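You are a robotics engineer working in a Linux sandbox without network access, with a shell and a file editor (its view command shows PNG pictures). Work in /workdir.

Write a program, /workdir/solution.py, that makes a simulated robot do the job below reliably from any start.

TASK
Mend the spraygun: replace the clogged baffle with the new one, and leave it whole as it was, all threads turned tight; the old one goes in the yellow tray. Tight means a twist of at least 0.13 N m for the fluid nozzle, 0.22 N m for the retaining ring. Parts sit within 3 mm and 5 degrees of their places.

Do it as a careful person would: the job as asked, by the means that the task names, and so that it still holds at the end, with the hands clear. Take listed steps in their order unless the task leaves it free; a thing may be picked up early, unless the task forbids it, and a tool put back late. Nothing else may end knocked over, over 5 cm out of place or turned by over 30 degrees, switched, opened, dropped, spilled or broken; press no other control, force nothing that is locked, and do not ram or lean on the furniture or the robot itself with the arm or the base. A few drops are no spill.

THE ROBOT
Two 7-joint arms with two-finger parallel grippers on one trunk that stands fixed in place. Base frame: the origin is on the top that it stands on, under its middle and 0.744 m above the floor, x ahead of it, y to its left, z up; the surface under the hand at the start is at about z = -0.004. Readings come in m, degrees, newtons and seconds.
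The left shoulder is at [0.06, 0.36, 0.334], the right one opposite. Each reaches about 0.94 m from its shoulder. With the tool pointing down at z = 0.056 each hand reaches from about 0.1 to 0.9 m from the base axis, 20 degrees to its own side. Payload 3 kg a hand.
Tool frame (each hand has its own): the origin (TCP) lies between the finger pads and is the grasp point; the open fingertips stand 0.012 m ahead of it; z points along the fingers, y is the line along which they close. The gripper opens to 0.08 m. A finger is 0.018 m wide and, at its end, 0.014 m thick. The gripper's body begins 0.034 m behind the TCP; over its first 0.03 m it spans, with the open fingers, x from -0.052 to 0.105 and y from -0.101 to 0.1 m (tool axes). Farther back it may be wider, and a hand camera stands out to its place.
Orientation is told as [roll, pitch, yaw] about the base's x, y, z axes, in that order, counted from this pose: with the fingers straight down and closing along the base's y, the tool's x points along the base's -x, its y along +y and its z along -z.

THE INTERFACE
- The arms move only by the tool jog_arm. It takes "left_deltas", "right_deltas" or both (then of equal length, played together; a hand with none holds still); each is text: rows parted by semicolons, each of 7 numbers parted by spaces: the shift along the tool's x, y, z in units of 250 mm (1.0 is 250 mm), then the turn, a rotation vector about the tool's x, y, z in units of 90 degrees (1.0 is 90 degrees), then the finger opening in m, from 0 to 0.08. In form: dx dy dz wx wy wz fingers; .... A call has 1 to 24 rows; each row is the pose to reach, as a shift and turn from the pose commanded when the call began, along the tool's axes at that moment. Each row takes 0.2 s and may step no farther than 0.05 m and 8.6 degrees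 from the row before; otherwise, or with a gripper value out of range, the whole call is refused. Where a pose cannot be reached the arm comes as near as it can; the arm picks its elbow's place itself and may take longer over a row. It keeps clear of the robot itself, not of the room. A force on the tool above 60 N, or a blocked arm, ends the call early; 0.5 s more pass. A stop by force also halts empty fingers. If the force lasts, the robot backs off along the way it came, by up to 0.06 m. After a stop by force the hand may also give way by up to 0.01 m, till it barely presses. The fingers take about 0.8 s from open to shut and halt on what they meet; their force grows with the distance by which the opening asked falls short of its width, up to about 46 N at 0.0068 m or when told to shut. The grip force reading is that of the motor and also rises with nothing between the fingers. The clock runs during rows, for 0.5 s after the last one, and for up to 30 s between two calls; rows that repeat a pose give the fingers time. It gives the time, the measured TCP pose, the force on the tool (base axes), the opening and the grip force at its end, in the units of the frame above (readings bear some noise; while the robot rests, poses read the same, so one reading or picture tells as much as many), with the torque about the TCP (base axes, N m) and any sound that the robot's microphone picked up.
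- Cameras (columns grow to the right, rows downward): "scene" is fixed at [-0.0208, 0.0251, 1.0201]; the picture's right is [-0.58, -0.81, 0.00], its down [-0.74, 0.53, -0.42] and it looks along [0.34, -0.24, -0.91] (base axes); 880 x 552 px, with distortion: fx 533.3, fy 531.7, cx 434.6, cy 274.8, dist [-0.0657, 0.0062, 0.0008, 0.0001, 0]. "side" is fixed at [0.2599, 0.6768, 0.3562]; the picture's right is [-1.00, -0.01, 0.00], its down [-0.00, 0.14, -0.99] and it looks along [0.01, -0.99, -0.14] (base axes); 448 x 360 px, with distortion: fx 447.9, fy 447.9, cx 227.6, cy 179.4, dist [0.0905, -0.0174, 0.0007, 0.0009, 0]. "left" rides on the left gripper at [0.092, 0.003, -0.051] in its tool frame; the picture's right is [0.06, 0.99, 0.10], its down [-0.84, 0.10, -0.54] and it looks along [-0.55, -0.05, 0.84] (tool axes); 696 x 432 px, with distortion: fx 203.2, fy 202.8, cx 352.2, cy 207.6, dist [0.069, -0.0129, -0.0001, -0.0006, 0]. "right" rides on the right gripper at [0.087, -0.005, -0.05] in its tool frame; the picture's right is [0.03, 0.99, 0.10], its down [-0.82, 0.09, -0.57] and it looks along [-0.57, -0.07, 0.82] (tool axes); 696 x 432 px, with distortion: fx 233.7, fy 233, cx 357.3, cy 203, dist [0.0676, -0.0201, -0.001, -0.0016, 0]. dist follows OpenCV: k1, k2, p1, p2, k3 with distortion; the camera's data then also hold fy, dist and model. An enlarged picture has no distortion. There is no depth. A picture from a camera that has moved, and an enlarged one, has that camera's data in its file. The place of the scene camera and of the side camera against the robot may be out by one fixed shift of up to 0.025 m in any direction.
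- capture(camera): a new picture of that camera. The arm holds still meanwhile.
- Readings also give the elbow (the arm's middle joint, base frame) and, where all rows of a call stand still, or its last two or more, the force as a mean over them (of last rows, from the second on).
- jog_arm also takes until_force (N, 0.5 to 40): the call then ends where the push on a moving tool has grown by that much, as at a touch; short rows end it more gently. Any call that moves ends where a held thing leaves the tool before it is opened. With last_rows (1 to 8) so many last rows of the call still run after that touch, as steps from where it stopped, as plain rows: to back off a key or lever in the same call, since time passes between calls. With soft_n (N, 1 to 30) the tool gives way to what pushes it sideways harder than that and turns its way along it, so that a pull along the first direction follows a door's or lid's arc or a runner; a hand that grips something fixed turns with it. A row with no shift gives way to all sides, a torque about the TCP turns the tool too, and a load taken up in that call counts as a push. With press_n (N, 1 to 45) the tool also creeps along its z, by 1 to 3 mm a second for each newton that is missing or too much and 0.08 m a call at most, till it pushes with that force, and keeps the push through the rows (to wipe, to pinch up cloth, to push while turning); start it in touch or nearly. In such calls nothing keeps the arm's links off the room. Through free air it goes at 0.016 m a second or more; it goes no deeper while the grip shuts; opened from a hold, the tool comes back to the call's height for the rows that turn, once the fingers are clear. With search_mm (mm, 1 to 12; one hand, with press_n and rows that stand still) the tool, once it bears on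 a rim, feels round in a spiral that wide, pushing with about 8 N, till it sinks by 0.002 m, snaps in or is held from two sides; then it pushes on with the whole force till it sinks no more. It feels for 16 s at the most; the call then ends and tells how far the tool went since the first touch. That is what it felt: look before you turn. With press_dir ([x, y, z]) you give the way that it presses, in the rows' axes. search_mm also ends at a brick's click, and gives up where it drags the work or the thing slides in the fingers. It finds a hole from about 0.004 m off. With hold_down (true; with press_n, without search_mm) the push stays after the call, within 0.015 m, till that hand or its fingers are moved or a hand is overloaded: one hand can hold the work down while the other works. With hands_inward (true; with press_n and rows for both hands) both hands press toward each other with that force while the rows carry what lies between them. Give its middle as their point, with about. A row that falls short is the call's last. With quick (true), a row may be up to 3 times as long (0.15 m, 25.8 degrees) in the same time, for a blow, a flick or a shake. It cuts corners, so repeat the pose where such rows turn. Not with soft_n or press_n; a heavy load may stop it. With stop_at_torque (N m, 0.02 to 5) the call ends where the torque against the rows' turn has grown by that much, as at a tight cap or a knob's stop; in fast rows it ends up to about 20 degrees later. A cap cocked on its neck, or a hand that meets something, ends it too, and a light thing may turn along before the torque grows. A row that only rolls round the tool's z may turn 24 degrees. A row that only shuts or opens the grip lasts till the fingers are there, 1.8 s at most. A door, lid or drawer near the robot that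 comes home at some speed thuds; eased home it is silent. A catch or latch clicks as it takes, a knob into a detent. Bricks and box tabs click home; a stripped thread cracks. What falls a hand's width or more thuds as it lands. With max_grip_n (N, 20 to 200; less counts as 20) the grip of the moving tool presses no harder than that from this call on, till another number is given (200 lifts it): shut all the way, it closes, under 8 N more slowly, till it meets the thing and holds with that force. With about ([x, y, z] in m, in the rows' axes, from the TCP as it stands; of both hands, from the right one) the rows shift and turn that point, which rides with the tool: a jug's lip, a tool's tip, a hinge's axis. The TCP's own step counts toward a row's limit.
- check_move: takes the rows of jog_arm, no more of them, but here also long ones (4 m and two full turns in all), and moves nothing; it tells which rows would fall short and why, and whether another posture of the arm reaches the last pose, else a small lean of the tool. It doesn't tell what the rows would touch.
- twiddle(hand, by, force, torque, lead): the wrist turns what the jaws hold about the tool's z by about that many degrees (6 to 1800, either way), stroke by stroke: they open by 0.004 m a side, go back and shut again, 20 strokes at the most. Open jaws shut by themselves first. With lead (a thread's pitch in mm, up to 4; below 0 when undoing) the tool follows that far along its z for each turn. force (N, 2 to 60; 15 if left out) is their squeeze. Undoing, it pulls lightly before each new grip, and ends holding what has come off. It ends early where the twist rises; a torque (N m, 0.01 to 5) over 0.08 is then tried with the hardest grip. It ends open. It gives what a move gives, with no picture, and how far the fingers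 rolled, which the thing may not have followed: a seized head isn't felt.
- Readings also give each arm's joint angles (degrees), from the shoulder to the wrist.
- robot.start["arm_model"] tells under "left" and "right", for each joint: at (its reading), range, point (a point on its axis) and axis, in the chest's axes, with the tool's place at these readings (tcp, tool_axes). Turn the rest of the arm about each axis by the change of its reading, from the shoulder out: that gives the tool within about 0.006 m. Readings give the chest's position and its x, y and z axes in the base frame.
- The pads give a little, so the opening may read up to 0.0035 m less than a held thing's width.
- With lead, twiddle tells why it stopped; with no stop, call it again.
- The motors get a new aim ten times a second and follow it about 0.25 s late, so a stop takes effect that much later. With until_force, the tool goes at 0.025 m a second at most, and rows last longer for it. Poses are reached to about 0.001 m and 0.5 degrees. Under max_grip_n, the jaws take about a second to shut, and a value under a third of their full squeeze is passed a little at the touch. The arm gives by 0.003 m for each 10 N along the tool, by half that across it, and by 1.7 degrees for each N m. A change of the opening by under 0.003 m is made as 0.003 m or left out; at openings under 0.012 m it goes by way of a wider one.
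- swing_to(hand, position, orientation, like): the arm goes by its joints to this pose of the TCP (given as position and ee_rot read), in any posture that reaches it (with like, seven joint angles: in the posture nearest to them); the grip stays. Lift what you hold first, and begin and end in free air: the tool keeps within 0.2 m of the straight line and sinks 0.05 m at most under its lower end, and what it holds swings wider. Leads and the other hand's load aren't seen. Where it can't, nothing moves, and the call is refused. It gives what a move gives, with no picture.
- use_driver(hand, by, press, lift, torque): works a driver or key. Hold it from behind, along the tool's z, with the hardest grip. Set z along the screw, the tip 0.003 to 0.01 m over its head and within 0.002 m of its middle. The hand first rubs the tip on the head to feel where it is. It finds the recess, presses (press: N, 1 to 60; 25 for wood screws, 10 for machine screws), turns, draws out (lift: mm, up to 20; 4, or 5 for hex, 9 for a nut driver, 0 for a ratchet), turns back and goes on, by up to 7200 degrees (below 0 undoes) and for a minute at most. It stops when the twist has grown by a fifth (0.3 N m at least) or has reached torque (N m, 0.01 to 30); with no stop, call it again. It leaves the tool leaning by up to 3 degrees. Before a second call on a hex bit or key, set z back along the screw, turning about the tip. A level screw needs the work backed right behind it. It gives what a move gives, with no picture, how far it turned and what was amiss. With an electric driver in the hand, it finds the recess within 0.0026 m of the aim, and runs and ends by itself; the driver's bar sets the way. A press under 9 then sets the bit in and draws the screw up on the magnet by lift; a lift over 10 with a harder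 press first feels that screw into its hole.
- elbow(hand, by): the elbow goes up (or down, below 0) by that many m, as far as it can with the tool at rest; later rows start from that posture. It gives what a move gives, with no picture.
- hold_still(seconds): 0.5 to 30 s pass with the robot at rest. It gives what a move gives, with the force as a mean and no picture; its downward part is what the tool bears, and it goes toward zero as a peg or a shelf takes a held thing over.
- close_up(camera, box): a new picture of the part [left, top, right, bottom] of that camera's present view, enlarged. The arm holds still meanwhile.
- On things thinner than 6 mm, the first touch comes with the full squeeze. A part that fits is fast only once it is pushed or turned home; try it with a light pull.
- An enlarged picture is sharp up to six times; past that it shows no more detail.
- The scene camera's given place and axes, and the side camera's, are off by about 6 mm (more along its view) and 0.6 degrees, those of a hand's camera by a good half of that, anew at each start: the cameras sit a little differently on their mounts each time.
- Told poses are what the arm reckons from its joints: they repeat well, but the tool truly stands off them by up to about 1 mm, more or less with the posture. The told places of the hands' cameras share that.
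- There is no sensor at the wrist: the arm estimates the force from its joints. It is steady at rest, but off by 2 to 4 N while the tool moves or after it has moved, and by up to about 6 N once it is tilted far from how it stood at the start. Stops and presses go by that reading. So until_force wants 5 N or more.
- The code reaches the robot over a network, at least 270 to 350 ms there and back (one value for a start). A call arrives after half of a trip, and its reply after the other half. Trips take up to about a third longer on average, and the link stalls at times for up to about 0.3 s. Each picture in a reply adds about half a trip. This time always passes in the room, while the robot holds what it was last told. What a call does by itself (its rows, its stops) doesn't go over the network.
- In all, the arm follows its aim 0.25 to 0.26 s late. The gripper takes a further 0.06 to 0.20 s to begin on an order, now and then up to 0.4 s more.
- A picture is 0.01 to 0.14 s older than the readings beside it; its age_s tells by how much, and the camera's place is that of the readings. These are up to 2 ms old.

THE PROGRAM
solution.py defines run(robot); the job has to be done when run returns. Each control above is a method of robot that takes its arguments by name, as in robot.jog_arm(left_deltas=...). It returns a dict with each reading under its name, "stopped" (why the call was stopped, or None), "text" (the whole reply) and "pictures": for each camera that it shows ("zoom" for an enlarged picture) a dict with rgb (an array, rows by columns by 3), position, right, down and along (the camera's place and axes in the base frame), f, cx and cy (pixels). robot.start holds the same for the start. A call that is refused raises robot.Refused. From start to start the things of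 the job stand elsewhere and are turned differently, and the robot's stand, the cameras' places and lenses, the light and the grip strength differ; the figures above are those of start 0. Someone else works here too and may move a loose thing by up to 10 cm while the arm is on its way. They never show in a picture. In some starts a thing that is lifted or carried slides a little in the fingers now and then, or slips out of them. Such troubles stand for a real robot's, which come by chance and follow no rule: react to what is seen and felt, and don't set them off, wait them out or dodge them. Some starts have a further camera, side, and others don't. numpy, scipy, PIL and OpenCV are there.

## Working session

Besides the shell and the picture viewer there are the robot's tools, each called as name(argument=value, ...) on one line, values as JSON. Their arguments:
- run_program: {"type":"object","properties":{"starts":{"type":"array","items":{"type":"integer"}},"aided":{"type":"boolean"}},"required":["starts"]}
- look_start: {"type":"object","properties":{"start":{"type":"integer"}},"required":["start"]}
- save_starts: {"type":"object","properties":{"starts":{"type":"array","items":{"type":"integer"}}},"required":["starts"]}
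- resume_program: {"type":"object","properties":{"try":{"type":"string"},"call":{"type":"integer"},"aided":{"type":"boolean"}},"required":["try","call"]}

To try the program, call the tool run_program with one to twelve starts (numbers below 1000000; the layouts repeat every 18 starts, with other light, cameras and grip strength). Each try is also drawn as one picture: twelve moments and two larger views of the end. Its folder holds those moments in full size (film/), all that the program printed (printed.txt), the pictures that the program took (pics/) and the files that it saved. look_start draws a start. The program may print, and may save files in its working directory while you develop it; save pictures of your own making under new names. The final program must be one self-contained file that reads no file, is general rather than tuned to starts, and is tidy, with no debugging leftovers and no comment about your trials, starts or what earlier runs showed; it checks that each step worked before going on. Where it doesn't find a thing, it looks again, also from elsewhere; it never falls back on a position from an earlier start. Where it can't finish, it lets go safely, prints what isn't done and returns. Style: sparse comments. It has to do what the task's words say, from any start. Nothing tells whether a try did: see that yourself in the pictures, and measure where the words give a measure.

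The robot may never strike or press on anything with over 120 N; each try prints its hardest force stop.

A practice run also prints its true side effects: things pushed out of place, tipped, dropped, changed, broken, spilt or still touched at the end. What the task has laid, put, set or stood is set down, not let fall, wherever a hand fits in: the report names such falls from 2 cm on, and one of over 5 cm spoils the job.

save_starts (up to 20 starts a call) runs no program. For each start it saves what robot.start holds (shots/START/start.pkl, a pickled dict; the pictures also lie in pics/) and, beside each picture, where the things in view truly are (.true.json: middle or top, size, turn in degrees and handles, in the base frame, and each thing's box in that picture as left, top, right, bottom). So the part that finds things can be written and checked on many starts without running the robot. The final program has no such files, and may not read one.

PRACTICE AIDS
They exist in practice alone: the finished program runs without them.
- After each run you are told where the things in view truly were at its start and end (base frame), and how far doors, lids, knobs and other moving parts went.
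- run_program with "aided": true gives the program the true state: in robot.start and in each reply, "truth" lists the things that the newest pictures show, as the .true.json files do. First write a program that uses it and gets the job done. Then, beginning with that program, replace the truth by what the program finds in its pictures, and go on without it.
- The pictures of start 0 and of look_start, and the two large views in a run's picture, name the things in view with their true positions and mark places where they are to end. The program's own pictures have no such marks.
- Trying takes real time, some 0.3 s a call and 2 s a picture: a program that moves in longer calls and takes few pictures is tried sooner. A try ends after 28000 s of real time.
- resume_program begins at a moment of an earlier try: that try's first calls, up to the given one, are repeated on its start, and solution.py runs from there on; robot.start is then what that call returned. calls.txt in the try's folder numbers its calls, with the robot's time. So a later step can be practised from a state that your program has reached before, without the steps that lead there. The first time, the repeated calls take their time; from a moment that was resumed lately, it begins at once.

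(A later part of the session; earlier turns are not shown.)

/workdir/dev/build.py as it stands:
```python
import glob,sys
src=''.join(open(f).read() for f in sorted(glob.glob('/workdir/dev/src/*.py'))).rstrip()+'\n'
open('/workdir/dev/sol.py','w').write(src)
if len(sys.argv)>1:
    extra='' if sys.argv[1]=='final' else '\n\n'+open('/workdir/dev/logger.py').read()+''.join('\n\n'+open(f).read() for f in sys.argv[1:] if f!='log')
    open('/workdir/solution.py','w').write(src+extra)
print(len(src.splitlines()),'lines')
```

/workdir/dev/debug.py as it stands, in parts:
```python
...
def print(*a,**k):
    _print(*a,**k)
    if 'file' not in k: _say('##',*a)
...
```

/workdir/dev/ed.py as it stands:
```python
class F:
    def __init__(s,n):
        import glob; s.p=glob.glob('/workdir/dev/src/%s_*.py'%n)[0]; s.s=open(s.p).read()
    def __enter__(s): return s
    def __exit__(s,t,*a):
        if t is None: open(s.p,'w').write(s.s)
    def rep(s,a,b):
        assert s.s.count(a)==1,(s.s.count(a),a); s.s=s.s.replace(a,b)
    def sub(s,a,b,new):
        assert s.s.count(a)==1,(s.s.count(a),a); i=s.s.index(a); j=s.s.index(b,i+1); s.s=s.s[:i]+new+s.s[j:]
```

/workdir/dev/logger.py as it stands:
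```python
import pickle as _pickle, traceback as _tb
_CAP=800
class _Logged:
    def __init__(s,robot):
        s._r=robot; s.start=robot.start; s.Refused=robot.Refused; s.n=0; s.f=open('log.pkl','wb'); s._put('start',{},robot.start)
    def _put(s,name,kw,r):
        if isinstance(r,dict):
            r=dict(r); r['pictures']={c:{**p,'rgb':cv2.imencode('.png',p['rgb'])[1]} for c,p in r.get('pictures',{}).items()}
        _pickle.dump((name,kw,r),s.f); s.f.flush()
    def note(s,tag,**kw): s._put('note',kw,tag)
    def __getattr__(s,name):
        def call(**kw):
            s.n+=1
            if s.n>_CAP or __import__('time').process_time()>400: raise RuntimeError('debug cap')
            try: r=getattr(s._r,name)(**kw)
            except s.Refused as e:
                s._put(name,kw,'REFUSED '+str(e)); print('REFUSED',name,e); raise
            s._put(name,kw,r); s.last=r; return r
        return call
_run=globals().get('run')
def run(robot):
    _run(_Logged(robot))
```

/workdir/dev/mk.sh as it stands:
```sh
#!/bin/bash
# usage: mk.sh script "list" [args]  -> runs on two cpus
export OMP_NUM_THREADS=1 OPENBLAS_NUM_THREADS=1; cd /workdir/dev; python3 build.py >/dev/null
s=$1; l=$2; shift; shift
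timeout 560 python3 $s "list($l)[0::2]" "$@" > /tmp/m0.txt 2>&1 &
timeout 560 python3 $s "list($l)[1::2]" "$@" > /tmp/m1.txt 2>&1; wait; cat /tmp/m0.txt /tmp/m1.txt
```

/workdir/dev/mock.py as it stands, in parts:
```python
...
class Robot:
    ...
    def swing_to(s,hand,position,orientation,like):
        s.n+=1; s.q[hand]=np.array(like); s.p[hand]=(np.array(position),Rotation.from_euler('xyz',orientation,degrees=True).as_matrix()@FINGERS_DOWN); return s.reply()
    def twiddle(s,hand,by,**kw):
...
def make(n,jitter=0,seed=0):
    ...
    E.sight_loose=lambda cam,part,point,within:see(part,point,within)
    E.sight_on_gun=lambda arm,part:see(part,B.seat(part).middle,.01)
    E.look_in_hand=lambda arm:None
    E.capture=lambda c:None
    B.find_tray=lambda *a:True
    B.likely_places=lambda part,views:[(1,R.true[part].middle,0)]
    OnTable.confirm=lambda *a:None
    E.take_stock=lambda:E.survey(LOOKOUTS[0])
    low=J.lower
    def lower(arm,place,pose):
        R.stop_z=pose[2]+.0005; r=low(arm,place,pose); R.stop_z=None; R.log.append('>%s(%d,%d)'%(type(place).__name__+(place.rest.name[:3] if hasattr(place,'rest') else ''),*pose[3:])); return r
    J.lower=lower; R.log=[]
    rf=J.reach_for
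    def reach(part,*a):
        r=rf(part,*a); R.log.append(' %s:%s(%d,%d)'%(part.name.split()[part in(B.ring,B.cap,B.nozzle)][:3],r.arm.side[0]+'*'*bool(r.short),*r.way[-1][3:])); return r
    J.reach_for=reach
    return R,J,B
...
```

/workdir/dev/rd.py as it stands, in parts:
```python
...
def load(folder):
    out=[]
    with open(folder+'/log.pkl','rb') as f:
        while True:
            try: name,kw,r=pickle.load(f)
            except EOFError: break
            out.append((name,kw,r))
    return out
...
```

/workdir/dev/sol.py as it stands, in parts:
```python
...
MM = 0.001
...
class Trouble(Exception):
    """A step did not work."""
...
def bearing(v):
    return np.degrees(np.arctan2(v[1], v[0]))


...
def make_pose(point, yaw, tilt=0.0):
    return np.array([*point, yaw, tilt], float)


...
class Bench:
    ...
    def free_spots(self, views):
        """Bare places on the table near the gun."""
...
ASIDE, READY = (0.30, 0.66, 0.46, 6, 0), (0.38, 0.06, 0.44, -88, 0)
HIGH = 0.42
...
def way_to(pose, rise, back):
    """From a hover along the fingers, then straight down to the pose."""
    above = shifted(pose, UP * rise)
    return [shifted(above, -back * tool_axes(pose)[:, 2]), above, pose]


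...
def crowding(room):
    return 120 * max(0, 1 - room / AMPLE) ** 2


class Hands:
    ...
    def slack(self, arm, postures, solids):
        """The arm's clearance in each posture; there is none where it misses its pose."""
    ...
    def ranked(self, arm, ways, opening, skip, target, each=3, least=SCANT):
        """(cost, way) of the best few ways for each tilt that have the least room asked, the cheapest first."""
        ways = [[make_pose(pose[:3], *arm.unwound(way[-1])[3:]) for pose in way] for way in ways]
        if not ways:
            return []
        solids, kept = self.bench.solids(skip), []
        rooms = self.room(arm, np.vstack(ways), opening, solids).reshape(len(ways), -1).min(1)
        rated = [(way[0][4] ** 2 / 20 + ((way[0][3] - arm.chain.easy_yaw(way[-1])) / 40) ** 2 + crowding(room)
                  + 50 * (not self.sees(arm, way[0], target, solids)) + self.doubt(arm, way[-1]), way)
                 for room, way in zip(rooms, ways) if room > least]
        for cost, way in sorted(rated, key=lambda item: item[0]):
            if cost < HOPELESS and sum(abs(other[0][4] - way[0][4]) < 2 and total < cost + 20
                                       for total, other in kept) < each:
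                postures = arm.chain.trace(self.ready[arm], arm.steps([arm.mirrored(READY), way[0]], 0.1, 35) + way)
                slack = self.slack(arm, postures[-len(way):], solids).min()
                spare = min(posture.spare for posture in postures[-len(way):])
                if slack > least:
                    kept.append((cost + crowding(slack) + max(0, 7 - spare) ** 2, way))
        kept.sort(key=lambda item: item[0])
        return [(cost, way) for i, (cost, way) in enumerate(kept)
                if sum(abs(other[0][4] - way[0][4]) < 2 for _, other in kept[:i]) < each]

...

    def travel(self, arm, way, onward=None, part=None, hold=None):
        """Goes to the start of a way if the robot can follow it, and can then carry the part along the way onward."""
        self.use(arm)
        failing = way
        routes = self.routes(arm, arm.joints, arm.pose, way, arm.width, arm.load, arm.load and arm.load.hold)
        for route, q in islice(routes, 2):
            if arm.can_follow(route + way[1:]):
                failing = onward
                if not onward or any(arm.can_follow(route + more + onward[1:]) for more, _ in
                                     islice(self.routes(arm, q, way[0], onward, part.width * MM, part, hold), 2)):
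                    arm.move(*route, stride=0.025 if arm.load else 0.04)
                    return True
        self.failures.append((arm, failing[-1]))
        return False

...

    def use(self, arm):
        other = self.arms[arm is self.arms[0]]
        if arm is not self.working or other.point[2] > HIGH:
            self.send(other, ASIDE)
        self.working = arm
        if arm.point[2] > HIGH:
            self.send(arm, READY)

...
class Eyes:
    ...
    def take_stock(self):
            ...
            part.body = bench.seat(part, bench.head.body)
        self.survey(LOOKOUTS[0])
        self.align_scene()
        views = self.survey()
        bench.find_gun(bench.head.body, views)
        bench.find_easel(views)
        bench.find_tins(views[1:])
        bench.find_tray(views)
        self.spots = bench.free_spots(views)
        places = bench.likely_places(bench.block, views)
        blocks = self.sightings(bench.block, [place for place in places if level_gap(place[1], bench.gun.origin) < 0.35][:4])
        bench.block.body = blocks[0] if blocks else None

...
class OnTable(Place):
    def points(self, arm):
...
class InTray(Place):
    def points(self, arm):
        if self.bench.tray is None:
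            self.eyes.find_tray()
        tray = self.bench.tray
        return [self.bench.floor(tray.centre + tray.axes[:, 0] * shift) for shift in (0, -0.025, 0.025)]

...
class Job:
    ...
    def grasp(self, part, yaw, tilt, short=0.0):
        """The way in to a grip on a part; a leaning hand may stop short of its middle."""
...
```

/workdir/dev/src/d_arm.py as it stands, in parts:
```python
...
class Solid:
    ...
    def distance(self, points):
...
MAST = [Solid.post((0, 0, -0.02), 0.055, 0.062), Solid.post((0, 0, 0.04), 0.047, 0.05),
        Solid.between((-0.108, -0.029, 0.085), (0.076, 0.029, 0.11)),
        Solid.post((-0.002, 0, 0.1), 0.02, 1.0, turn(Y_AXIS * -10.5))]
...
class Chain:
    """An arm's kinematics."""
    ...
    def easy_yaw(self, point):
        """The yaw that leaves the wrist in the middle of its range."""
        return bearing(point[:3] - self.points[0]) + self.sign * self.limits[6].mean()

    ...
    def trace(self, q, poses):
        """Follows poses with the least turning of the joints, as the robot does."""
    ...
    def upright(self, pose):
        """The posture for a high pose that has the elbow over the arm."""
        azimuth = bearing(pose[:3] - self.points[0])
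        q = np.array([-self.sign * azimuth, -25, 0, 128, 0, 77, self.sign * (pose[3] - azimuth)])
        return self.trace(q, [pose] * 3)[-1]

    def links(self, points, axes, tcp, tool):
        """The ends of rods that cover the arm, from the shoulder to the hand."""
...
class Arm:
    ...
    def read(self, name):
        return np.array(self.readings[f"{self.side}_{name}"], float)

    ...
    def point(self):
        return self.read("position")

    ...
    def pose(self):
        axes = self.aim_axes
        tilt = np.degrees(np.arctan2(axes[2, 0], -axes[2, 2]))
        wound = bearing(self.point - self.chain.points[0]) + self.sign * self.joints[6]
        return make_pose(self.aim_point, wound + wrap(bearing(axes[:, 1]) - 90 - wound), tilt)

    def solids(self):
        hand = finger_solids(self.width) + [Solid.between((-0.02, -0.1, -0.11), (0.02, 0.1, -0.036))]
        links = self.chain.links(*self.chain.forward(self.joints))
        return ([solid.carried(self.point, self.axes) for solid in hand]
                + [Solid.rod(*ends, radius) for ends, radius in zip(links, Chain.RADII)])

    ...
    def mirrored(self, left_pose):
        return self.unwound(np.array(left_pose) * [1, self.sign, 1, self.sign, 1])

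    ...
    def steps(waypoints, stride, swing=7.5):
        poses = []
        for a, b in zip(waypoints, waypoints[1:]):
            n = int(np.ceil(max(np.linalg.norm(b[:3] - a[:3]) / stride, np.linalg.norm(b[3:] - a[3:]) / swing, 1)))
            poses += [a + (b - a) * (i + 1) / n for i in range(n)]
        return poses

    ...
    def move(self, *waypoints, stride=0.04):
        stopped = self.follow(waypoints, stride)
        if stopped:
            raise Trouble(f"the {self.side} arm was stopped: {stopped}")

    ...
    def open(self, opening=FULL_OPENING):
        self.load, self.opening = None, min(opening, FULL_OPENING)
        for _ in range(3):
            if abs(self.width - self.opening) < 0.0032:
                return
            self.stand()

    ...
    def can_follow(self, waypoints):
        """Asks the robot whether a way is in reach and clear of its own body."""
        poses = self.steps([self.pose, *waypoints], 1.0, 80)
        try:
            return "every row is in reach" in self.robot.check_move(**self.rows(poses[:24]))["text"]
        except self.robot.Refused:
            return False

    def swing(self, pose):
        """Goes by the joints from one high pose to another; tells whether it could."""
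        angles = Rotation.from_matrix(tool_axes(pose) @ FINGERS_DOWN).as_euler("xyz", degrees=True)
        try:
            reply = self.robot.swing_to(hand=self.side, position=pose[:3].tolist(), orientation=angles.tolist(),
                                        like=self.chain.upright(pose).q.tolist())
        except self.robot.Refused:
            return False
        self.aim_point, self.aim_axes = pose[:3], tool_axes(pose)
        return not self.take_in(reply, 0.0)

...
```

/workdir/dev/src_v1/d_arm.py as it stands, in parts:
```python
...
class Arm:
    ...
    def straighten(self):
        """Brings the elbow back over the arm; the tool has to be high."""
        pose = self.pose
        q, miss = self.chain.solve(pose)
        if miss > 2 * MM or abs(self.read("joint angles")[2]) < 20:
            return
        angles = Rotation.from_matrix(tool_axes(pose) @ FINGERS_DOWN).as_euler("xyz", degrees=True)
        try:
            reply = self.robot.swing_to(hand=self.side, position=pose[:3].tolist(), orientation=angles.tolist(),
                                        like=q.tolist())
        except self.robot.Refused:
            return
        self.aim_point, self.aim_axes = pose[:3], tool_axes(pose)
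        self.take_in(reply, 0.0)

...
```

```bash
cd /workdir/dev && python3 - <<'E'
from ed import F
with F('d') as f:
    f.sub('    def upright(self, pose):','    def links(','''    def upright(self, pose, swivel=0):
        """The posture for a high pose that has the elbow over the arm, or swivelled to one side."""
        azimuth = bearing(pose[:3] - self.points[0])
        q = np.array([swivel - self.sign * azimuth, -25, -swivel, 128, 0, 77, self.sign * (pose[3] - azimuth)])
        return self.trace(q, [pose] * 3)[-1]

''')
E
python3 build.py; cat > /tmp/a.py <<'E'
import sys; sys.path.insert(0,'/workdir/dev')
from mock import *
for n in range(18):
  R,J,B=make(n); H=J.hands; S=B.solids(B.parts); row='%2d %s '%(n,(B.gun.origin[:2]*1000).round())
  for arm in H.arms:
    row+=' | '
    for sw in (-90,-60,-30,0,30,60,90):
        q=arm.chain.upright(arm.mirrored(READY),sw).q
        if n==0: print(sw,q.round())
        way=J.grasp(B.ring,arm.chain.easy_yaw(B.gun.origin),0)
        po=arm.chain.trace(q,arm.steps([arm.mirrored(READY),way[0]],.1,35)+way)[-3:]
        row+='%4d/%-3d'%(min(99,H.slack(arm,po,S).min()*1000),min(p.spare for p in po))
  print(row)
E
OMP_NUM_THREADS=1 python3 /tmp/a.py; sed -n 1,8p ../runs/026_start10/debug.txt | cut -c1-200
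```

```text
2031 lines
-90 [-10. -32.  42. 125.  21.  81. -64.]
-60 [ -4. -29.  38. 125.  18.  79. -61.]
-30 [ 15. -24.  24. 126.  10.  77. -53.]
0 [ 43. -22.  -0. 126.  -0.  76. -45.]
30 [ 71. -24. -24. 126. -10.  77. -36.]
60 [ 90. -29. -38. 125. -18.  79. -29.]
90 [ 96. -32. -42. 125. -21.  81. -26.]
-90 [-10. -32.  42. 125.  21.  80. -64.]
-60 [ -4. -29.  38. 125.  18.  79. -61.]
-30 [ 15. -24.  24. 125.  10.  77. -53.]
0 [ 43. -22.  -0. 126.  -0.  76. -45.]
30 [ 71. -24. -24. 125. -10.  77. -36.]
60 [ 90. -29. -38. 125. -18.  79. -29.]
90 [ 96. -32. -42. 125. -21.  81. -26.]
 0 [299.  26.]  |   99/20   99/19   99/19   99/19   99/19   99/19   99/19  |   -6/25   99/25   99/25   99/25   99/25   99/25   99/25 
 1 [116.  44.]  |   -6/8    -1/7    18/5    48/4    56/4    44/4    40/5   |  -22/22  -17/21   -7/19    5/19   13/19   21/19   25/19 
 2 [266. -50.]  |   99/25   99/25   99/25   99/25   99/25   99/25   99/25  |   84/14   86/13   89/13   88/12   89/12   87/13   82/13 
 3 [258.  16.]  |   98/18   99/17   99/17   99/17   99/17   99/17   99/17  |   99/23   99/22   99/22   99/22   99/22   99/22   99/22 
 4 [192. -81.]  |   49/24  -19/24   72/25   68/25   66/25   64/25   63/25  |   47/5    47/4    56/2    55/1    38/1    27/2    24/3  
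 5 [297. -81.]  |   99/23   99/23   99/23   99/23   99/23   99/23   99/23  |   82/13   84/12   86/11   85/11   85/11   78/12   73/12 
 6 [161. -31.]  |   19/20   22/20   31/18   40/18   47/18   53/18   57/18  |   22/11   25/10   37/9    58/8    73/8    62/8    58/8  
 7 [249. -12.]  |   90/22   99/21   99/21   99/21   99/21   99/21   99/21  |   92/19   99/18   99/17   99/17   99/17   99/17   99/17 
 8 [291. -95.]  |   99/22   99/22   99/22   99/22   99/22   99/22   99/22  |   77/11   79/10   79/9    78/9    73/9    63/10   59/10 
 9 [199.  91.]  |   41/4    42/3    52/1    51/0    28/1    21/1    18/2   |   60/24  -13/24   82/24   75/24   72/24   71/24   70/24 
10 [ 78. -92.]  |  -44/24  -37/25  -24/25  -25/25  -28/25  -30/25  -31/25  |   14/1    16/0    16/0    15/0   -41/0   -42/0   -42/0  
11 [ 378. -164.]  |   99/16   99/16   99/17   99/17   99/17   84/16   61/16  |   91/14   93/13   91/13   91/13   91/13   79/14   68/15 
12 [136. -25.]  |   -3/19   -2/18    9/16   22/16   33/16   42/16   47/16  |   -1/11    2/10   18/9    43/8    66/7    62/8    58/8  
13 [117. -20.]  |  -20/18  -20/17   -6/15   12/15   27/15   39/15   45/15  |  -16/12  -12/11    6/9    32/8    56/8    65/8    61/9  
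14 [256.  22.]  |   98/18   99/17   99/16   99/16   99/16   99/16   99/17  |   95/24   99/23   99/23   99/23   99/23   99/23   99/23 
15 [167.  14.]  |   26/14   28/13   38/12   55/11   73/11   79/11   75/11  |   24/18   27/17   36/16   48/16   58/16   69/16   74/16 
16 [283.  -8.]  |   99/23   99/23   99/23   99/23   99/23   99/23   99/23  |   99/21   99/21   99/20   99/20   99/20   99/20   99/20 
17 [245. -12.]  |   89/21   99/20   99/20   99/20   99/20   99/20   99/20  |   90/18   97/17   99/16   99/16   99/16   99/16   99/17 
[14] sight_head head sup 0.54 o [ 91.8 -73.3 144.2] d [ -9.8 -46.7   0.4] lean 0.0 yaw 85.4 s 1.000 rng 0.72 n 72 t 1.8
[15] align_scene head sup 0.47 o [ 88.3 -78.  142.8] d [-3.5 -4.8 -1.4] lean 0.0 yaw 84.3 s 1.000 rng 1.00 n 1 t 0.2
[18] measure_head left 2 None [-2.5  5.  -0.2  0.   0.   0. ]
[23] sight_head head sup 0.57 o [ 79.8 -91.6 134.2] d [-11.9 -18.1  -9.7] lean 0.0 yaw 85.2 s 1.050 rng 0.21 n 72 t 1.8
[26] sight_head head sup 0.61 o [ 75.5 -94.1 140.6] d [ 2.1  0.8 -3.2] lean 0.0 yaw 85.1 s 1.000 rng 0.15 n 72 t 1.7
[29] sight_head head sup 0.59 o [ 81.1 -94.6 141.3] d [ 3.7  1.9 -2.5] lean 0.0 yaw 85.5 s 1.000 rng 0.16 n 72 t 1.7
[32] sight_head head sup 0.60 o [ 80.7 -89.  141.2] d [-2.1  3.8 -2.7] lean 0.0 yaw 84.7 s 1.000 rng 0.16 n 72 t 1.7
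[32] measure_head right 2 (array([ 78.5, -92. , 134.8]), np.float64(85.1), np.float64(1.046)) [ 1.6  2.1 -3.   0.1  0.4  0.4] t 8.0
```

```bash
cd /workdir/dev && cat > /tmp/a.py <<'E'
import sys; sys.path.insert(0,'/workdir/dev')
from mock import *
R,J,B=make(10); H=J.hands; S=B.solids(B.parts)+MAST; arm=H.arms[0]; S+=H.frame[arm]; print(len(B.solids(B.parts)),[S.index(e) for e in B.easel])
for sw in (-30,0,30,60,90):
    q=arm.chain.upright(arm.mirrored(READY),sw).q
    way=J.grasp(B.ring,arm.chain.easy_yaw(B.gun.origin),0)
    p=arm.chain.trace(q,arm.steps([arm.mirrored(READY),way[0]],.1,35)+way)[-1]
    out=[]
    for i in range(2,7):
        balls=np.linspace(*p.links[i],4); d=[s.distance(balls).min()-Chain.RADII[i] for s in S]; out.append((int(np.argmin(d)),round(min(d)*1000)))
    print(sw,p.q.round(),out,p.links[5].ravel(),p.links[2].mean(0))
E
OMP_NUM_THREADS=1 python3 /tmp/a.py
```

```text
14 [10, 11]
-30 [ 28.   6.  59. 147. -10.  30. -38.] [(26, 174), (17, 112), (17, -13), (17, -18), (17, 77)] [ 0.085 -0.003  0.356  0.006  0.004  0.356] [0.092 0.264 0.645]
0 [ 64.   3.  23. 147.  -2.  31. -43.] [(26, 177), (17, 98), (17, -21), (17, -26), (17, 77)] [ 0.077 -0.004  0.357 -0.003 -0.005  0.357] [0.071 0.263 0.646]
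30 [ 95.   3.  -7. 147.   1.  31. -46.] [(26, 178), (17, 91), (17, -23), (17, -29), (17, 77)] [ 0.074 -0.004  0.357 -0.006 -0.008  0.357] [0.062 0.262 0.646]
60 [119.   3. -30. 147.   3.  31. -47.] [(26, 177), (17, 86), (17, -25), (17, -31), (17, 77)] [ 0.071 -0.004  0.357 -0.009 -0.011  0.357] [0.054 0.262 0.646]
90 [128.   4. -40. 147.   5.  31. -48.] [(26, 176), (17, 84), (17, -26), (17, -32), (17, 77)] [ 0.069 -0.004  0.357 -0.01  -0.012  0.357] [0.05  0.262 0.645]
```

```bash
cd /workdir/dev && sed -i 's/for sw in (-30,0,30,60,90)/for sw in (-90,-60,-45)/' /tmp/a.py && cat >> /tmp/a.py <<'E'
    po=arm.chain.trace(q,arm.steps([arm.mirrored(READY),way[0]],.03,10)+way)
    print(H.slack(arm,po,B.solids(B.parts))[-8:])
E
OMP_NUM_THREADS=1 python3 /tmp/a.py
```

```text
14 [10, 11]
-90 [ -8. -25.  99. 144.  41.  39. -74.] [(26, 155), (17, 16), (17, -44), (17, -15), (17, 77)] [ 0.032 -0.017  0.357 -0.036 -0.058  0.357] [-0.072  0.26   0.616]
[ 0.028  0.011 -0.008 -0.027 -0.042 -0.041 -0.042 -0.043]
-60 [-13. -15. 103. 146.  27.  34. -65.] [(26, 163), (17, 41), (17, -38), (17, -27), (17, 77)] [ 0.046 -0.01   0.357 -0.029 -0.04   0.357] [-0.021  0.26   0.634]
[ 0.037  0.018 -0.001 -0.019 -0.035 -0.035 -0.036 -0.036]
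-45 [-27.  -5. 116. 147.   9.  31. -51.] [(26, 175), (17, 79), (17, -28), (17, -33), (17, 77)] [ 0.065 -0.003  0.361 -0.014 -0.015  0.362] [0.039 0.266 0.646]
[ 0.044  0.025  0.007 -0.01  -0.024 -0.024 -0.024 -0.017]
```

```bash
cd /workdir/dev && python3 - <<'E'
from ed import F
with F('f') as f:
    f.sub('    def travel(self, arm','    def use(self','''    def go(self, arm, way, onward=None, part=None, hold=None):
        """Goes to the start of a way if the robot can follow it, and can then carry the part along the way onward.

        Gives the way that cannot be followed, if any.
        """
        failing = way
        routes = self.routes(arm, arm.joints, arm.pose, way, arm.width, arm.load, arm.load and arm.load.hold)
        for route, q in islice(routes, 2):
            if arm.can_follow(route + way[1:]):
                failing = onward
                if not onward or any(arm.can_follow(route + more + onward[1:]) for more, _ in
                                     islice(self.routes(arm, q, way[0], onward, part.width * MM, part, hold), 2)):
                    return arm.move(*route, stride=0.025 if arm.load else 0.04)
        return failing

    def travel(self, arm, way, *onward):
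        """Tells whether the arm got there; if need be, it starts anew from its ready posture."""
        self.use(arm)
        failing = self.go(arm, way, *onward)
        if failing and arm.point[2] < HIGH:
            self.send(arm, READY)
            failing = self.go(arm, way, *onward)
        if failing:
            self.failures.append((arm, failing[-1]))
        return not failing

    def send(self, arm, left_pose):
        """Takes an arm to a high pose given for the left one, or to its mirror image."""
        pose = arm.mirrored(left_pose)
        if arm.point[2] < HIGH and all(self.go(arm, [arm.mirrored(READY)]) for _ in range(4)):
            raise Trouble(f"the {arm.side} arm found no way up")
        q = self.ready[arm] if left_pose is READY else arm.chain.upright(pose).q
        return np.abs(arm.joints - q).max() < 8 or arm.swing(pose, q)

    def from_ready(self, arm, q, way):
        return arm.chain.trace(q, arm.steps([arm.mirrored(READY), way[0]], 0.07, 35) + way)[-len(way):]

    def choose_postures(self):
        """Swivels each ready posture so that the arm has room at the gun's head, even if it drifts."""
        swivels, head = np.arange(-90, 91, 30), self.bench.head.body.middle
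        for arm in self.arms:
            way = way_to(make_pose(head, arm.chain.easy_yaw(head)), 0.03, 0.03)
            options = [arm.chain.upright(arm.mirrored(READY), swivel).q for swivel in swivels]
            slacks = [self.slack(arm, self.from_ready(arm, q, way), self.bench.solids()).min() for q in options]
            worth = np.minimum(ndimage.minimum_filter(slacks, 3), 0.03) - 1e-4 * np.abs(swivels)
            self.ready[arm] = options[worth.argmax()]

''')
    f.sub("                postures = arm.chain.trace(self.ready[arm]","        kept.sort","""                postures = self.from_ready(arm, self.ready[arm], way)
                slack, spare = self.slack(arm, postures, solids).min(), min(posture.spare for posture in postures)
                if slack > least:
                    kept.append((cost + crowding(slack) + max(0, 7 - spare) ** 2, way))
""")
with F('d') as f:
    f.rep('def swing(self, pose):','def swing(self, pose, q):')
    f.rep('like=self.chain.upright(pose).q.tolist())','like=q.tolist())')
with F('g') as f:
    f.rep('''        self.spots = bench.free_spots(views)
''','''        hands.choose_postures()
        self.spots = bench.free_spots(views)
''')
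s=open('mock.py').read()
s=s.replace("    low=J.lower\n","    J.hands.choose_postures(); low=J.lower\n")
s=s.replace("s.n+=1; s.q[hand]=np.array(like);","s.n+=1; s.log.append('^'*bool(s.held)); s.q[hand]=np.array(like);")
open('mock.py','w').write(s)
E
./mk.sh mock.py "[10,13,1,12,28,6]" | cut -c1-560
```

```text
10 OK calls 209 43 fails 0 cpu 14  rin:r(75,0)>OnTable(105,0) cap:r(105,10)>OnTable(90,9) noz:r(75,0)>InRestnew(150,0) clo:r(90,10)>InTray(74,9) noz:r(180,-10)>InRestclo(150,-10) new:r(165,-10)>OnGun(-15,-10) noz:r(104,10)>OnGun(120,9) noz:r(75,0) cap:r(89,10)>OnGun(104,9) rin:r(105,10)>OnGun(105,9) rin:r(75,0) []
1 OK calls 197 40 fails 0 cpu 11  rin:l(-135,0)>OnTable(-120,0) cap:l(-135,0)>OnTable(-119,0) noz:l(-135,0)>InRestnew(-150,0) clo:l(-135,0)>InTray(-120,0) noz:l(-150,0)>InRestclo(-119,0) new:l(-75,0)>OnGun(-120,0) noz:l(-104,0)>OnGun(-119,0) noz:l(-134,0) cap:l(-119,0)>OnGun(-135,0) rin:l(-134,0)>OnGun(-120,0) rin:l(-135,0) []
28 OK calls 207 42 fails 0 cpu 14  rin:r(75,0)>OnTable(104,0) cap:r(105,10)>OnTable(90,9) noz:r(75,0)>InRestnew(150,0) clo:r(90,10)>InTray(75,9) noz:r(180,-10)>InRestclo(150,-10) new:r(165,-10)>OnGun(-14,-10) noz:r(104,10)>OnGun(120,9) noz:r(75,0) cap:r(90,10)>OnGun(104,9) rin:r(105,10)>OnGun(105,9) rin:r(75,0) []
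13 OK calls 191 40 fails 0 cpu 14  rin:l(-120,0)>OnTable(-105,0) cap:l(-120,0)>OnTable(-165,0) noz:r(120,0)>InRestnoz(240,0) clo:r(120,10)>InTray(59,9) new:l(-260,10)>OnGun(-134,10) noz:r(60,0)>OnGun(120,0) noz:r(120,0) cap:r(60,0)>OnGun(105,0) rin:r(75,0)>OnGun(120,0) rin:r(119,0) []
12 OK calls 191 44 fails 1 cpu 33  rin:l(-119,0)>OnTable(-105,0) cap:l(-119,10)>OnTable(-119,10) noz:r(120,0)>InRestnoz(135,0) clo:r(119,20)>InTray(90,19) new:r(44,10)>OnGun(120,10) noz:r(135,0)>OnGun(120,0) noz:r(120,0) cap:l(-120,10)>OnGun(-119,10) rin:l(-105,0)>OnGun(-120,0) rin:l(-120,0) []
6 OK calls 223 47 fails 0 cpu 20  rin:l(-119,0)>OnTable(-105,0) cap:l(-119,0)>OnTable(-105,0) new:l(-174,-31)>Elsewhere(-150,-30) noz:l(-119,0)>InRestnew(-104,0) clo:r(135,-10)>InTray(90,-9) noz:r(75,-10)>InRestclo(119,-9) new:r(90,10)>OnGun(120,9) noz:r(119,-10)>OnGun(120,-9) noz:r(120,0) cap:r(105,0)>OnGun(89,0) rin:r(60,10)>OnGun(120,9) rin:r(120,0) []
```

```bash
cd /workdir && python3 dev/build.py dev/debug.py
```

```text
2056 lines
```

run_program(starts=[0,1,2,5,6,7,8,9,10,11,13,15], aided=true)

```text
start 0: the program ran to its end; ended at 977 s after 557 calls; force stops 0; side effects: none; picture: runs/030_start0/film.png
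truly, at the start (base frame, m): baffle middle [0.107, -0.232, 0.002], turned -63.0 degrees; air cap middle [0.299, 0.026, 0.159], turned -87.0 degrees; retaining ring middle [0.299, 0.026, 0.138], turned -87.0 degrees; yellow tray top [0.174, -0.162, 0.0], turned 98.0 degrees; leaflet middle [0.584, -0.147, 0.135], turned -100.0 degrees
truly, at the end (base frame, m): baffle middle [0.107, -0.232, 0.002], turned -63.0 degrees; air cap middle [0.421, 0.092, 0.012], turned -102.0 degrees; fluid nozzle middle [0.363, 0.082, 0.007], turned -84.0 degrees; retaining ring middle [0.497, 0.222, 0.008], turned -37.0 degrees; clogged baffle middle [0.299, 0.026, 0.139], turned -87.0 degrees; yellow tray top [0.174, -0.162, 0.0], turned 98.0 degrees; leaflet middle [0.584, -0.147, 0.135], turned -100.0 degrees
done: find the gun
done: find the new baffle
done: take the retaining ring off
done: take the air cap off
the fluid nozzle slipped out of the fingers; trying again
the fluid nozzle was not found; trying again
the fluid nozzle was not found; trying again
the fluid nozzle was not found; trying again
the fluid nozzle was not found; trying again
the fluid nozzle was not found; trying again
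the fluid nozzle was not found; trying again
the fluid nozzle was not found; trying again
the fluid nozzle was not found; trying again
the fluid nozzle was not found; trying again
stopped: the fluid nozzle could not be brought to its place
not done: take the fluid nozzle out; put the clogged baffle in the tray; fit the new baffle; fit and tighten the fluid nozzle; fit the air cap; fit and tighten the retaining ring

start 1: the program ran to its end; ended at 1107 s after 384 calls; force stops 0; side effects: none; picture: runs/030_start1/film.png
truly, at the start (base frame, m): baffle middle [0.157, -0.158, 0.006], turned 72.0 degrees; air cap middle [0.116, 0.044, 0.18], turned -51.0 degrees; retaining ring middle [0.116, 0.044, 0.156], turned -51.0 degrees; yellow tray top [0.305, -0.237, 0.004], turned -52.0 degrees; leaflet middle [0.497, 0.028, 0.134], turned -65.0 degrees
truly, at the end (base frame, m): baffle middle [0.116, 0.044, 0.157], turned 11.0 degrees; air cap middle [0.116, 0.044, 0.18], turned -52.0 degrees; fluid nozzle middle [0.116, 0.044, 0.169], turned -73.0 degrees; retaining ring middle [0.116, 0.044, 0.156], turned 173.0 degrees; clogged baffle middle [0.303, -0.236, 0.009], turned -7.0 degrees; yellow tray top [0.305, -0.237, 0.004], turned -52.0 degrees
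done: find the gun
done: find the new baffle
done: take the retaining ring off
done: take the air cap off
the fluid nozzle was not found; trying again
done: take the fluid nozzle out
done: put the clogged baffle in the tray
done: fit the new baffle
done: fit and tighten the fluid nozzle
done: fit the air cap
done: fit and tighten the retaining ring

start 2: the program ran to its end; ended at 1003 s after 390 calls; force stops 0; side effects: none; picture: runs/030_start2/film.png
truly, at the start (base frame, m): baffle middle [0.309, -0.017, -0.001], turned -147.0 degrees; air cap middle [0.266, -0.05, 0.157], turned -86.0 degrees; retaining ring middle [0.266, -0.05, 0.136], turned -86.0 degrees; yellow tray top [0.132, -0.123, -0.002], turned -18.0 degrees; leaflet middle [0.578, -0.272, 0.134], turned -75.0 degrees; cleaner tin middle [0.59, 0.316, 0.06], turned -50.0 degrees
truly, at the end (base frame, m): baffle middle [0.265, -0.049, 0.136], turned -100.0 degrees; air cap middle [0.266, -0.049, 0.157], turned -86.0 degrees; fluid nozzle middle [0.266, -0.05, 0.148], turned -161.0 degrees; retaining ring middle [0.266, -0.05, 0.136], turned -130.0 degrees; clogged baffle middle [0.13, -0.12, 0.003], turned -26.0 degrees; yellow tray top [0.132, -0.123, -0.002], turned -18.0 degrees
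done: find the gun
done: find the new baffle
done: take the retaining ring off
done: take the air cap off
done: take the fluid nozzle out
done: put the clogged baffle in the tray
the fingers did not close on the new baffle; trying again
done: fit the new baffle
the fluid nozzle did not screw down to its seat; trying again
the fluid nozzle was not found; trying again
done: fit and tighten the fluid nozzle
done: fit the air cap
done: fit and tighten the retaining ring

start 5: the program ran to its end; ended at 1292 s after 484 calls; force stops 0; side effects: none; picture: runs/030_start5/film.png
truly, at the start (base frame, m): baffle middle [0.257, -0.075, 0.0], turned 80.0 degrees; air cap middle [0.297, -0.081, 0.158], turned -87.0 degrees; retaining ring middle [0.297, -0.081, 0.137], turned -87.0 degrees; yellow tray top [0.276, -0.318, -0.001], turned -124.0 degrees; leaflet middle [0.503, -0.167, 0.137], turned -84.0 degrees; yellow tray middle [0.276, -0.318, 0.007], turned -124.0 degrees
truly, at the end (base frame, m): baffle middle [0.297, -0.081, 0.138], turned 129.0 degrees; air cap middle [0.297, -0.081, 0.158], turned -85.0 degrees; fluid nozzle middle [0.297, -0.081, 0.149], turned -103.0 degrees; retaining ring middle [0.297, -0.081, 0.137], turned -62.0 degrees; clogged baffle middle [0.277, -0.322, 0.004], turned 152.0 degrees; yellow tray top [0.276, -0.318, -0.001], turned -124.0 degrees
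done: find the gun
done: find the new baffle
done: take the retaining ring off
done: take the air cap off
done: take the fluid nozzle out
done: put the clogged baffle in the tray
done: fit the new baffle
the fluid nozzle did not screw down to its seat; trying again
the fluid nozzle was not found; trying again
done: fit and tighten the fluid nozzle
done: fit the air cap
done: fit and tighten the retaining ring

start 6: the program ran to its end; ended at 966 s after 369 calls; force stops 0; side effects: none; picture: runs/030_start6/film.png
truly, at the start (base frame, m): baffle middle [0.217, -0.031, -0.003], turned 50.0 degrees; air cap middle [0.161, -0.031, 0.17], turned 130.0 degrees; retaining ring middle [0.161, -0.031, 0.147], turned 130.0 degrees; yellow tray top [0.156, 0.22, -0.004], turned -50.0 degrees
truly, at the end (base frame, m): baffle middle [0.161, -0.031, 0.148], turned 104.0 degrees; air cap middle [0.161, -0.03, 0.17], turned 138.0 degrees; fluid nozzle middle [0.161, -0.031, 0.16], turned -56.0 degrees; retaining ring middle [0.161, -0.031, 0.147], turned -170.0 degrees; clogged baffle middle [0.153, 0.22, 0.001], turned 85.0 degrees; yellow tray top [0.156, 0.22, -0.004], turned -50.0 degrees
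done: find the gun
done: find the new baffle
done: take the retaining ring off
done: take the air cap off
done: take the fluid nozzle out
done: put the clogged baffle in the tray
done: fit the new baffle
done: fit and tighten the fluid nozzle
done: fit the air cap
done: fit and tighten the retaining ring

start 7: the program ran to its end; ended at 995 s after 319 calls; force stops 0; side effects: none; picture: runs/030_start7/film.png
truly, at the start (base frame, m): baffle middle [0.164, -0.258, 0.002], turned -6.0 degrees; air cap middle [0.249, -0.012, 0.176], turned -86.0 degrees; retaining ring middle [0.249, -0.012, 0.153], turned -86.0 degrees; yellow tray top [0.054, -0.161, 0.0], turned -164.0 degrees; leaflet middle [0.536, -0.016, 0.13], turned -76.0 degrees
truly, at the end (base frame, m): baffle middle [0.249, -0.012, 0.153], turned 0.0 degrees; air cap middle [0.248, -0.012, 0.176], turned -85.0 degrees; fluid nozzle middle [0.249, -0.012, 0.165], turned -54.0 degrees; retaining ring middle [0.249, -0.012, 0.153], turned 111.0 degrees; clogged baffle middle [0.054, -0.166, 0.006], turned 154.0 degrees; yellow tray top [0.053, -0.162, 0.0], turned -164.0 degrees
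done: find the gun
done: find the new baffle
done: take the retaining ring off
done: take the air cap off
done: take the fluid nozzle out
done: put the clogged baffle in the tray
done: fit the new baffle
done: fit and tighten the fluid nozzle
done: fit the air cap
done: fit and tighten the retaining ring

start 8: the program ran to its end; ended at 933 s after 332 calls; force stops 0; side effects: none; picture: runs/030_start8/film.png
truly, at the start (base frame, m): baffle middle [0.289, -0.394, -0.002], turned -169.0 degrees; air cap middle [0.291, -0.095, 0.17], turned -90.0 degrees; retaining ring middle [0.291, -0.095, 0.147], turned -90.0 degrees; yellow tray top [0.114, -0.161, -0.004], turned 5.0 degrees; leaflet middle [0.477, -0.216, 0.123], turned -84.0 degrees
truly, at the end (base frame, m): baffle middle [0.291, -0.095, 0.147], turned -2.0 degrees; air cap middle [0.291, -0.094, 0.17], turned -89.0 degrees; fluid nozzle middle [0.291, -0.095, 0.159], turned -132.0 degrees; retaining ring middle [0.291, -0.095, 0.147], turned -119.0 degrees; clogged baffle middle [0.115, -0.159, 0.002], turned -90.0 degrees; yellow tray top [0.114, -0.161, -0.004], turned 5.0 degrees
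done: find the gun
done: find the new baffle
done: take the retaining ring off
done: take the air cap off
done: take the fluid nozzle out
done: put the clogged baffle in the tray
done: fit the new baffle
done: fit and tighten the fluid nozzle
done: fit the air cap
the fingers did not close on the retaining ring; trying again
done: fit and tighten the retaining ring

start 9: the program ran to its end; ended at 949 s after 315 calls; force stops 0; side effects: none; picture: runs/030_start9/film.png
truly, at the start (base frame, m): baffle middle [0.133, -0.043, -0.005], turned -151.0 degrees; air cap middle [0.199, 0.091, 0.155], turned -91.0 degrees; retaining ring middle [0.199, 0.091, 0.134], turned -91.0 degrees; yellow tray top [0.077, -0.167, -0.006], turned 23.0 degrees; cleaner tin middle [0.541, 0.517, 0.055], turned -99.0 degrees; leaflet middle [0.393, -0.173, 0.117], turned -84.0 degrees
truly, at the end (base frame, m): baffle middle [0.199, 0.09, 0.135], turned 88.0 degrees; air cap middle [0.199, 0.091, 0.155], turned -89.0 degrees; fluid nozzle middle [0.199, 0.091, 0.146], turned 126.0 degrees; retaining ring middle [0.199, 0.091, 0.134], turned -125.0 degrees; clogged baffle middle [0.081, -0.168, -0.001], turned -47.0 degrees; yellow tray top [0.077, -0.168, -0.006], turned 23.0 degrees
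done: find the gun
done: find the new baffle
done: take the retaining ring off
done: take the air cap off
done: take the fluid nozzle out
done: put the clogged baffle in the tray
done: fit the new baffle
done: fit and tighten the fluid nozzle
done: fit the air cap
done: fit and tighten the retaining ring

start 10: the program ran to its end; ended at 1326 s after 358 calls; force stops 0; side effects: none; picture: runs/030_start10/film.png
truly, at the start (base frame, m): baffle middle [0.179, -0.077, -0.002], turned -51.0 degrees; air cap middle [0.078, -0.092, 0.16], turned 85.0 degrees; retaining ring middle [0.078, -0.092, 0.138], turned 85.0 degrees; yellow tray top [0.184, 0.132, -0.004], turned -58.0 degrees
truly, at the end (base frame, m): baffle middle [0.078, -0.092, 0.139], turned 123.0 degrees; air cap middle [0.078, -0.092, 0.16], turned 76.0 degrees; fluid nozzle middle [0.078, -0.092, 0.15], turned 159.0 degrees; retaining ring middle [0.078, -0.092, 0.138], turned 38.0 degrees; clogged baffle middle [0.185, 0.13, 0.002], turned 88.0 degrees; yellow tray top [0.184, 0.132, -0.004], turned -58.0 degrees
done: find the gun
done: find the new baffle
the retaining ring did not come off its thread; trying again
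done: take the retaining ring off
done: take the air cap off
done: take the fluid nozzle out
done: put the clogged baffle in the tray
done: fit the new baffle
done: fit and tighten the fluid nozzle
done: fit the air cap
done: fit and tighten the retaining ring

start 11: the program ran to its end; ended at 958 s after 336 calls; force stops 0; side effects: none; picture: runs/030_start11/film.png
truly, at the start (base frame, m): baffle middle [0.406, 0.048, -0.003], turned -52.0 degrees; air cap middle [0.378, -0.164, 0.172], turned 92.0 degrees; retaining ring middle [0.378, -0.164, 0.149], turned 92.0 degrees; yellow tray top [0.481, 0.145, -0.004], turned 170.0 degrees; yellow tray middle [0.481, 0.145, 0.004], turned 170.0 degrees
truly, at the end (base frame, m): baffle middle [0.378, -0.164, 0.149], turned -66.0 degrees; air cap middle [0.379, -0.164, 0.172], turned 92.0 degrees; fluid nozzle middle [0.378, -0.164, 0.161], turned 86.0 degrees; retaining ring middle [0.378, -0.164, 0.149], turned 159.0 degrees; clogged baffle middle [0.483, 0.146, 0.001], turned 121.0 degrees; yellow tray top [0.481, 0.145, -0.004], turned 170.0 degrees
done: find the gun
done: find the new baffle
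done: take the retaining ring off
done: take the air cap off
done: take the fluid nozzle out
done: put the clogged baffle in the tray
done: fit the new baffle
done: fit and tighten the fluid nozzle
done: fit the air cap
done: fit and tighten the retaining ring

start 13: the program ran to its end; ended at 976 s after 324 calls; force stops 0; side effects: none; picture: runs/030_start13/film.png
truly, at the start (base frame, m): baffle middle [0.157, -0.221, 0.004], turned -143.0 degrees; air cap middle [0.117, -0.02, 0.179], turned -50.0 degrees; retaining ring middle [0.117, -0.02, 0.156], turned -50.0 degrees; yellow tray top [0.347, -0.317, 0.002], turned -42.0 degrees; leaflet middle [0.382, 0.1, 0.137], turned -44.0 degrees
truly, at the end (base frame, m): baffle middle [0.117, -0.02, 0.156], turned -18.0 degrees; air cap middle [0.117, -0.021, 0.179], turned -51.0 degrees; fluid nozzle middle [0.117, -0.02, 0.169], turned -66.0 degrees; retaining ring middle [0.117, -0.02, 0.156], turned 157.0 degrees; clogged baffle middle [0.346, -0.318, 0.008], turned -95.0 degrees; yellow tray top [0.347, -0.317, 0.002], turned -42.0 degrees
done: find the gun
done: find the new baffle
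done: take the retaining ring off
done: take the air cap off
done: take the fluid nozzle out
done: put the clogged baffle in the tray
done: fit the new baffle
done: fit and tighten the fluid nozzle
done: fit the air cap
done: fit and tighten the retaining ring

start 15: the program ran to its end; ended at 1102 s after 334 calls; force stops 0; side effects: none; picture: runs/030_start15/film.png
truly, at the start (base frame, m): baffle middle [0.024, -0.121, 0.001], turned -161.0 degrees; air cap middle [0.167, 0.014, 0.174], turned -85.0 degrees; retaining ring middle [0.167, 0.014, 0.151], turned -85.0 degrees; yellow tray top [0.221, -0.288, -0.001], turned -59.0 degrees; leaflet middle [0.448, -0.145, 0.118], turned -76.0 degrees
truly, at the end (base frame, m): baffle middle [0.167, 0.014, 0.151], turned -55.0 degrees; air cap middle [0.167, 0.014, 0.174], turned -85.0 degrees; fluid nozzle middle [0.167, 0.014, 0.164], turned 151.0 degrees; retaining ring middle [0.167, 0.014, 0.151], turned -77.0 degrees; clogged baffle middle [0.221, -0.285, 0.004], turned -70.0 degrees; yellow tray top [0.221, -0.288, -0.001], turned -59.0 degrees
done: find the gun
done: find the new baffle
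the retaining ring slipped out of the fingers; trying again
done: take the retaining ring off
done: take the air cap off
done: take the fluid nozzle out
done: put the clogged baffle in the tray
done: fit the new baffle
done: fit and tighten the fluid nozzle
done: fit the air cap
done: fit and tighten the retaining ring
```

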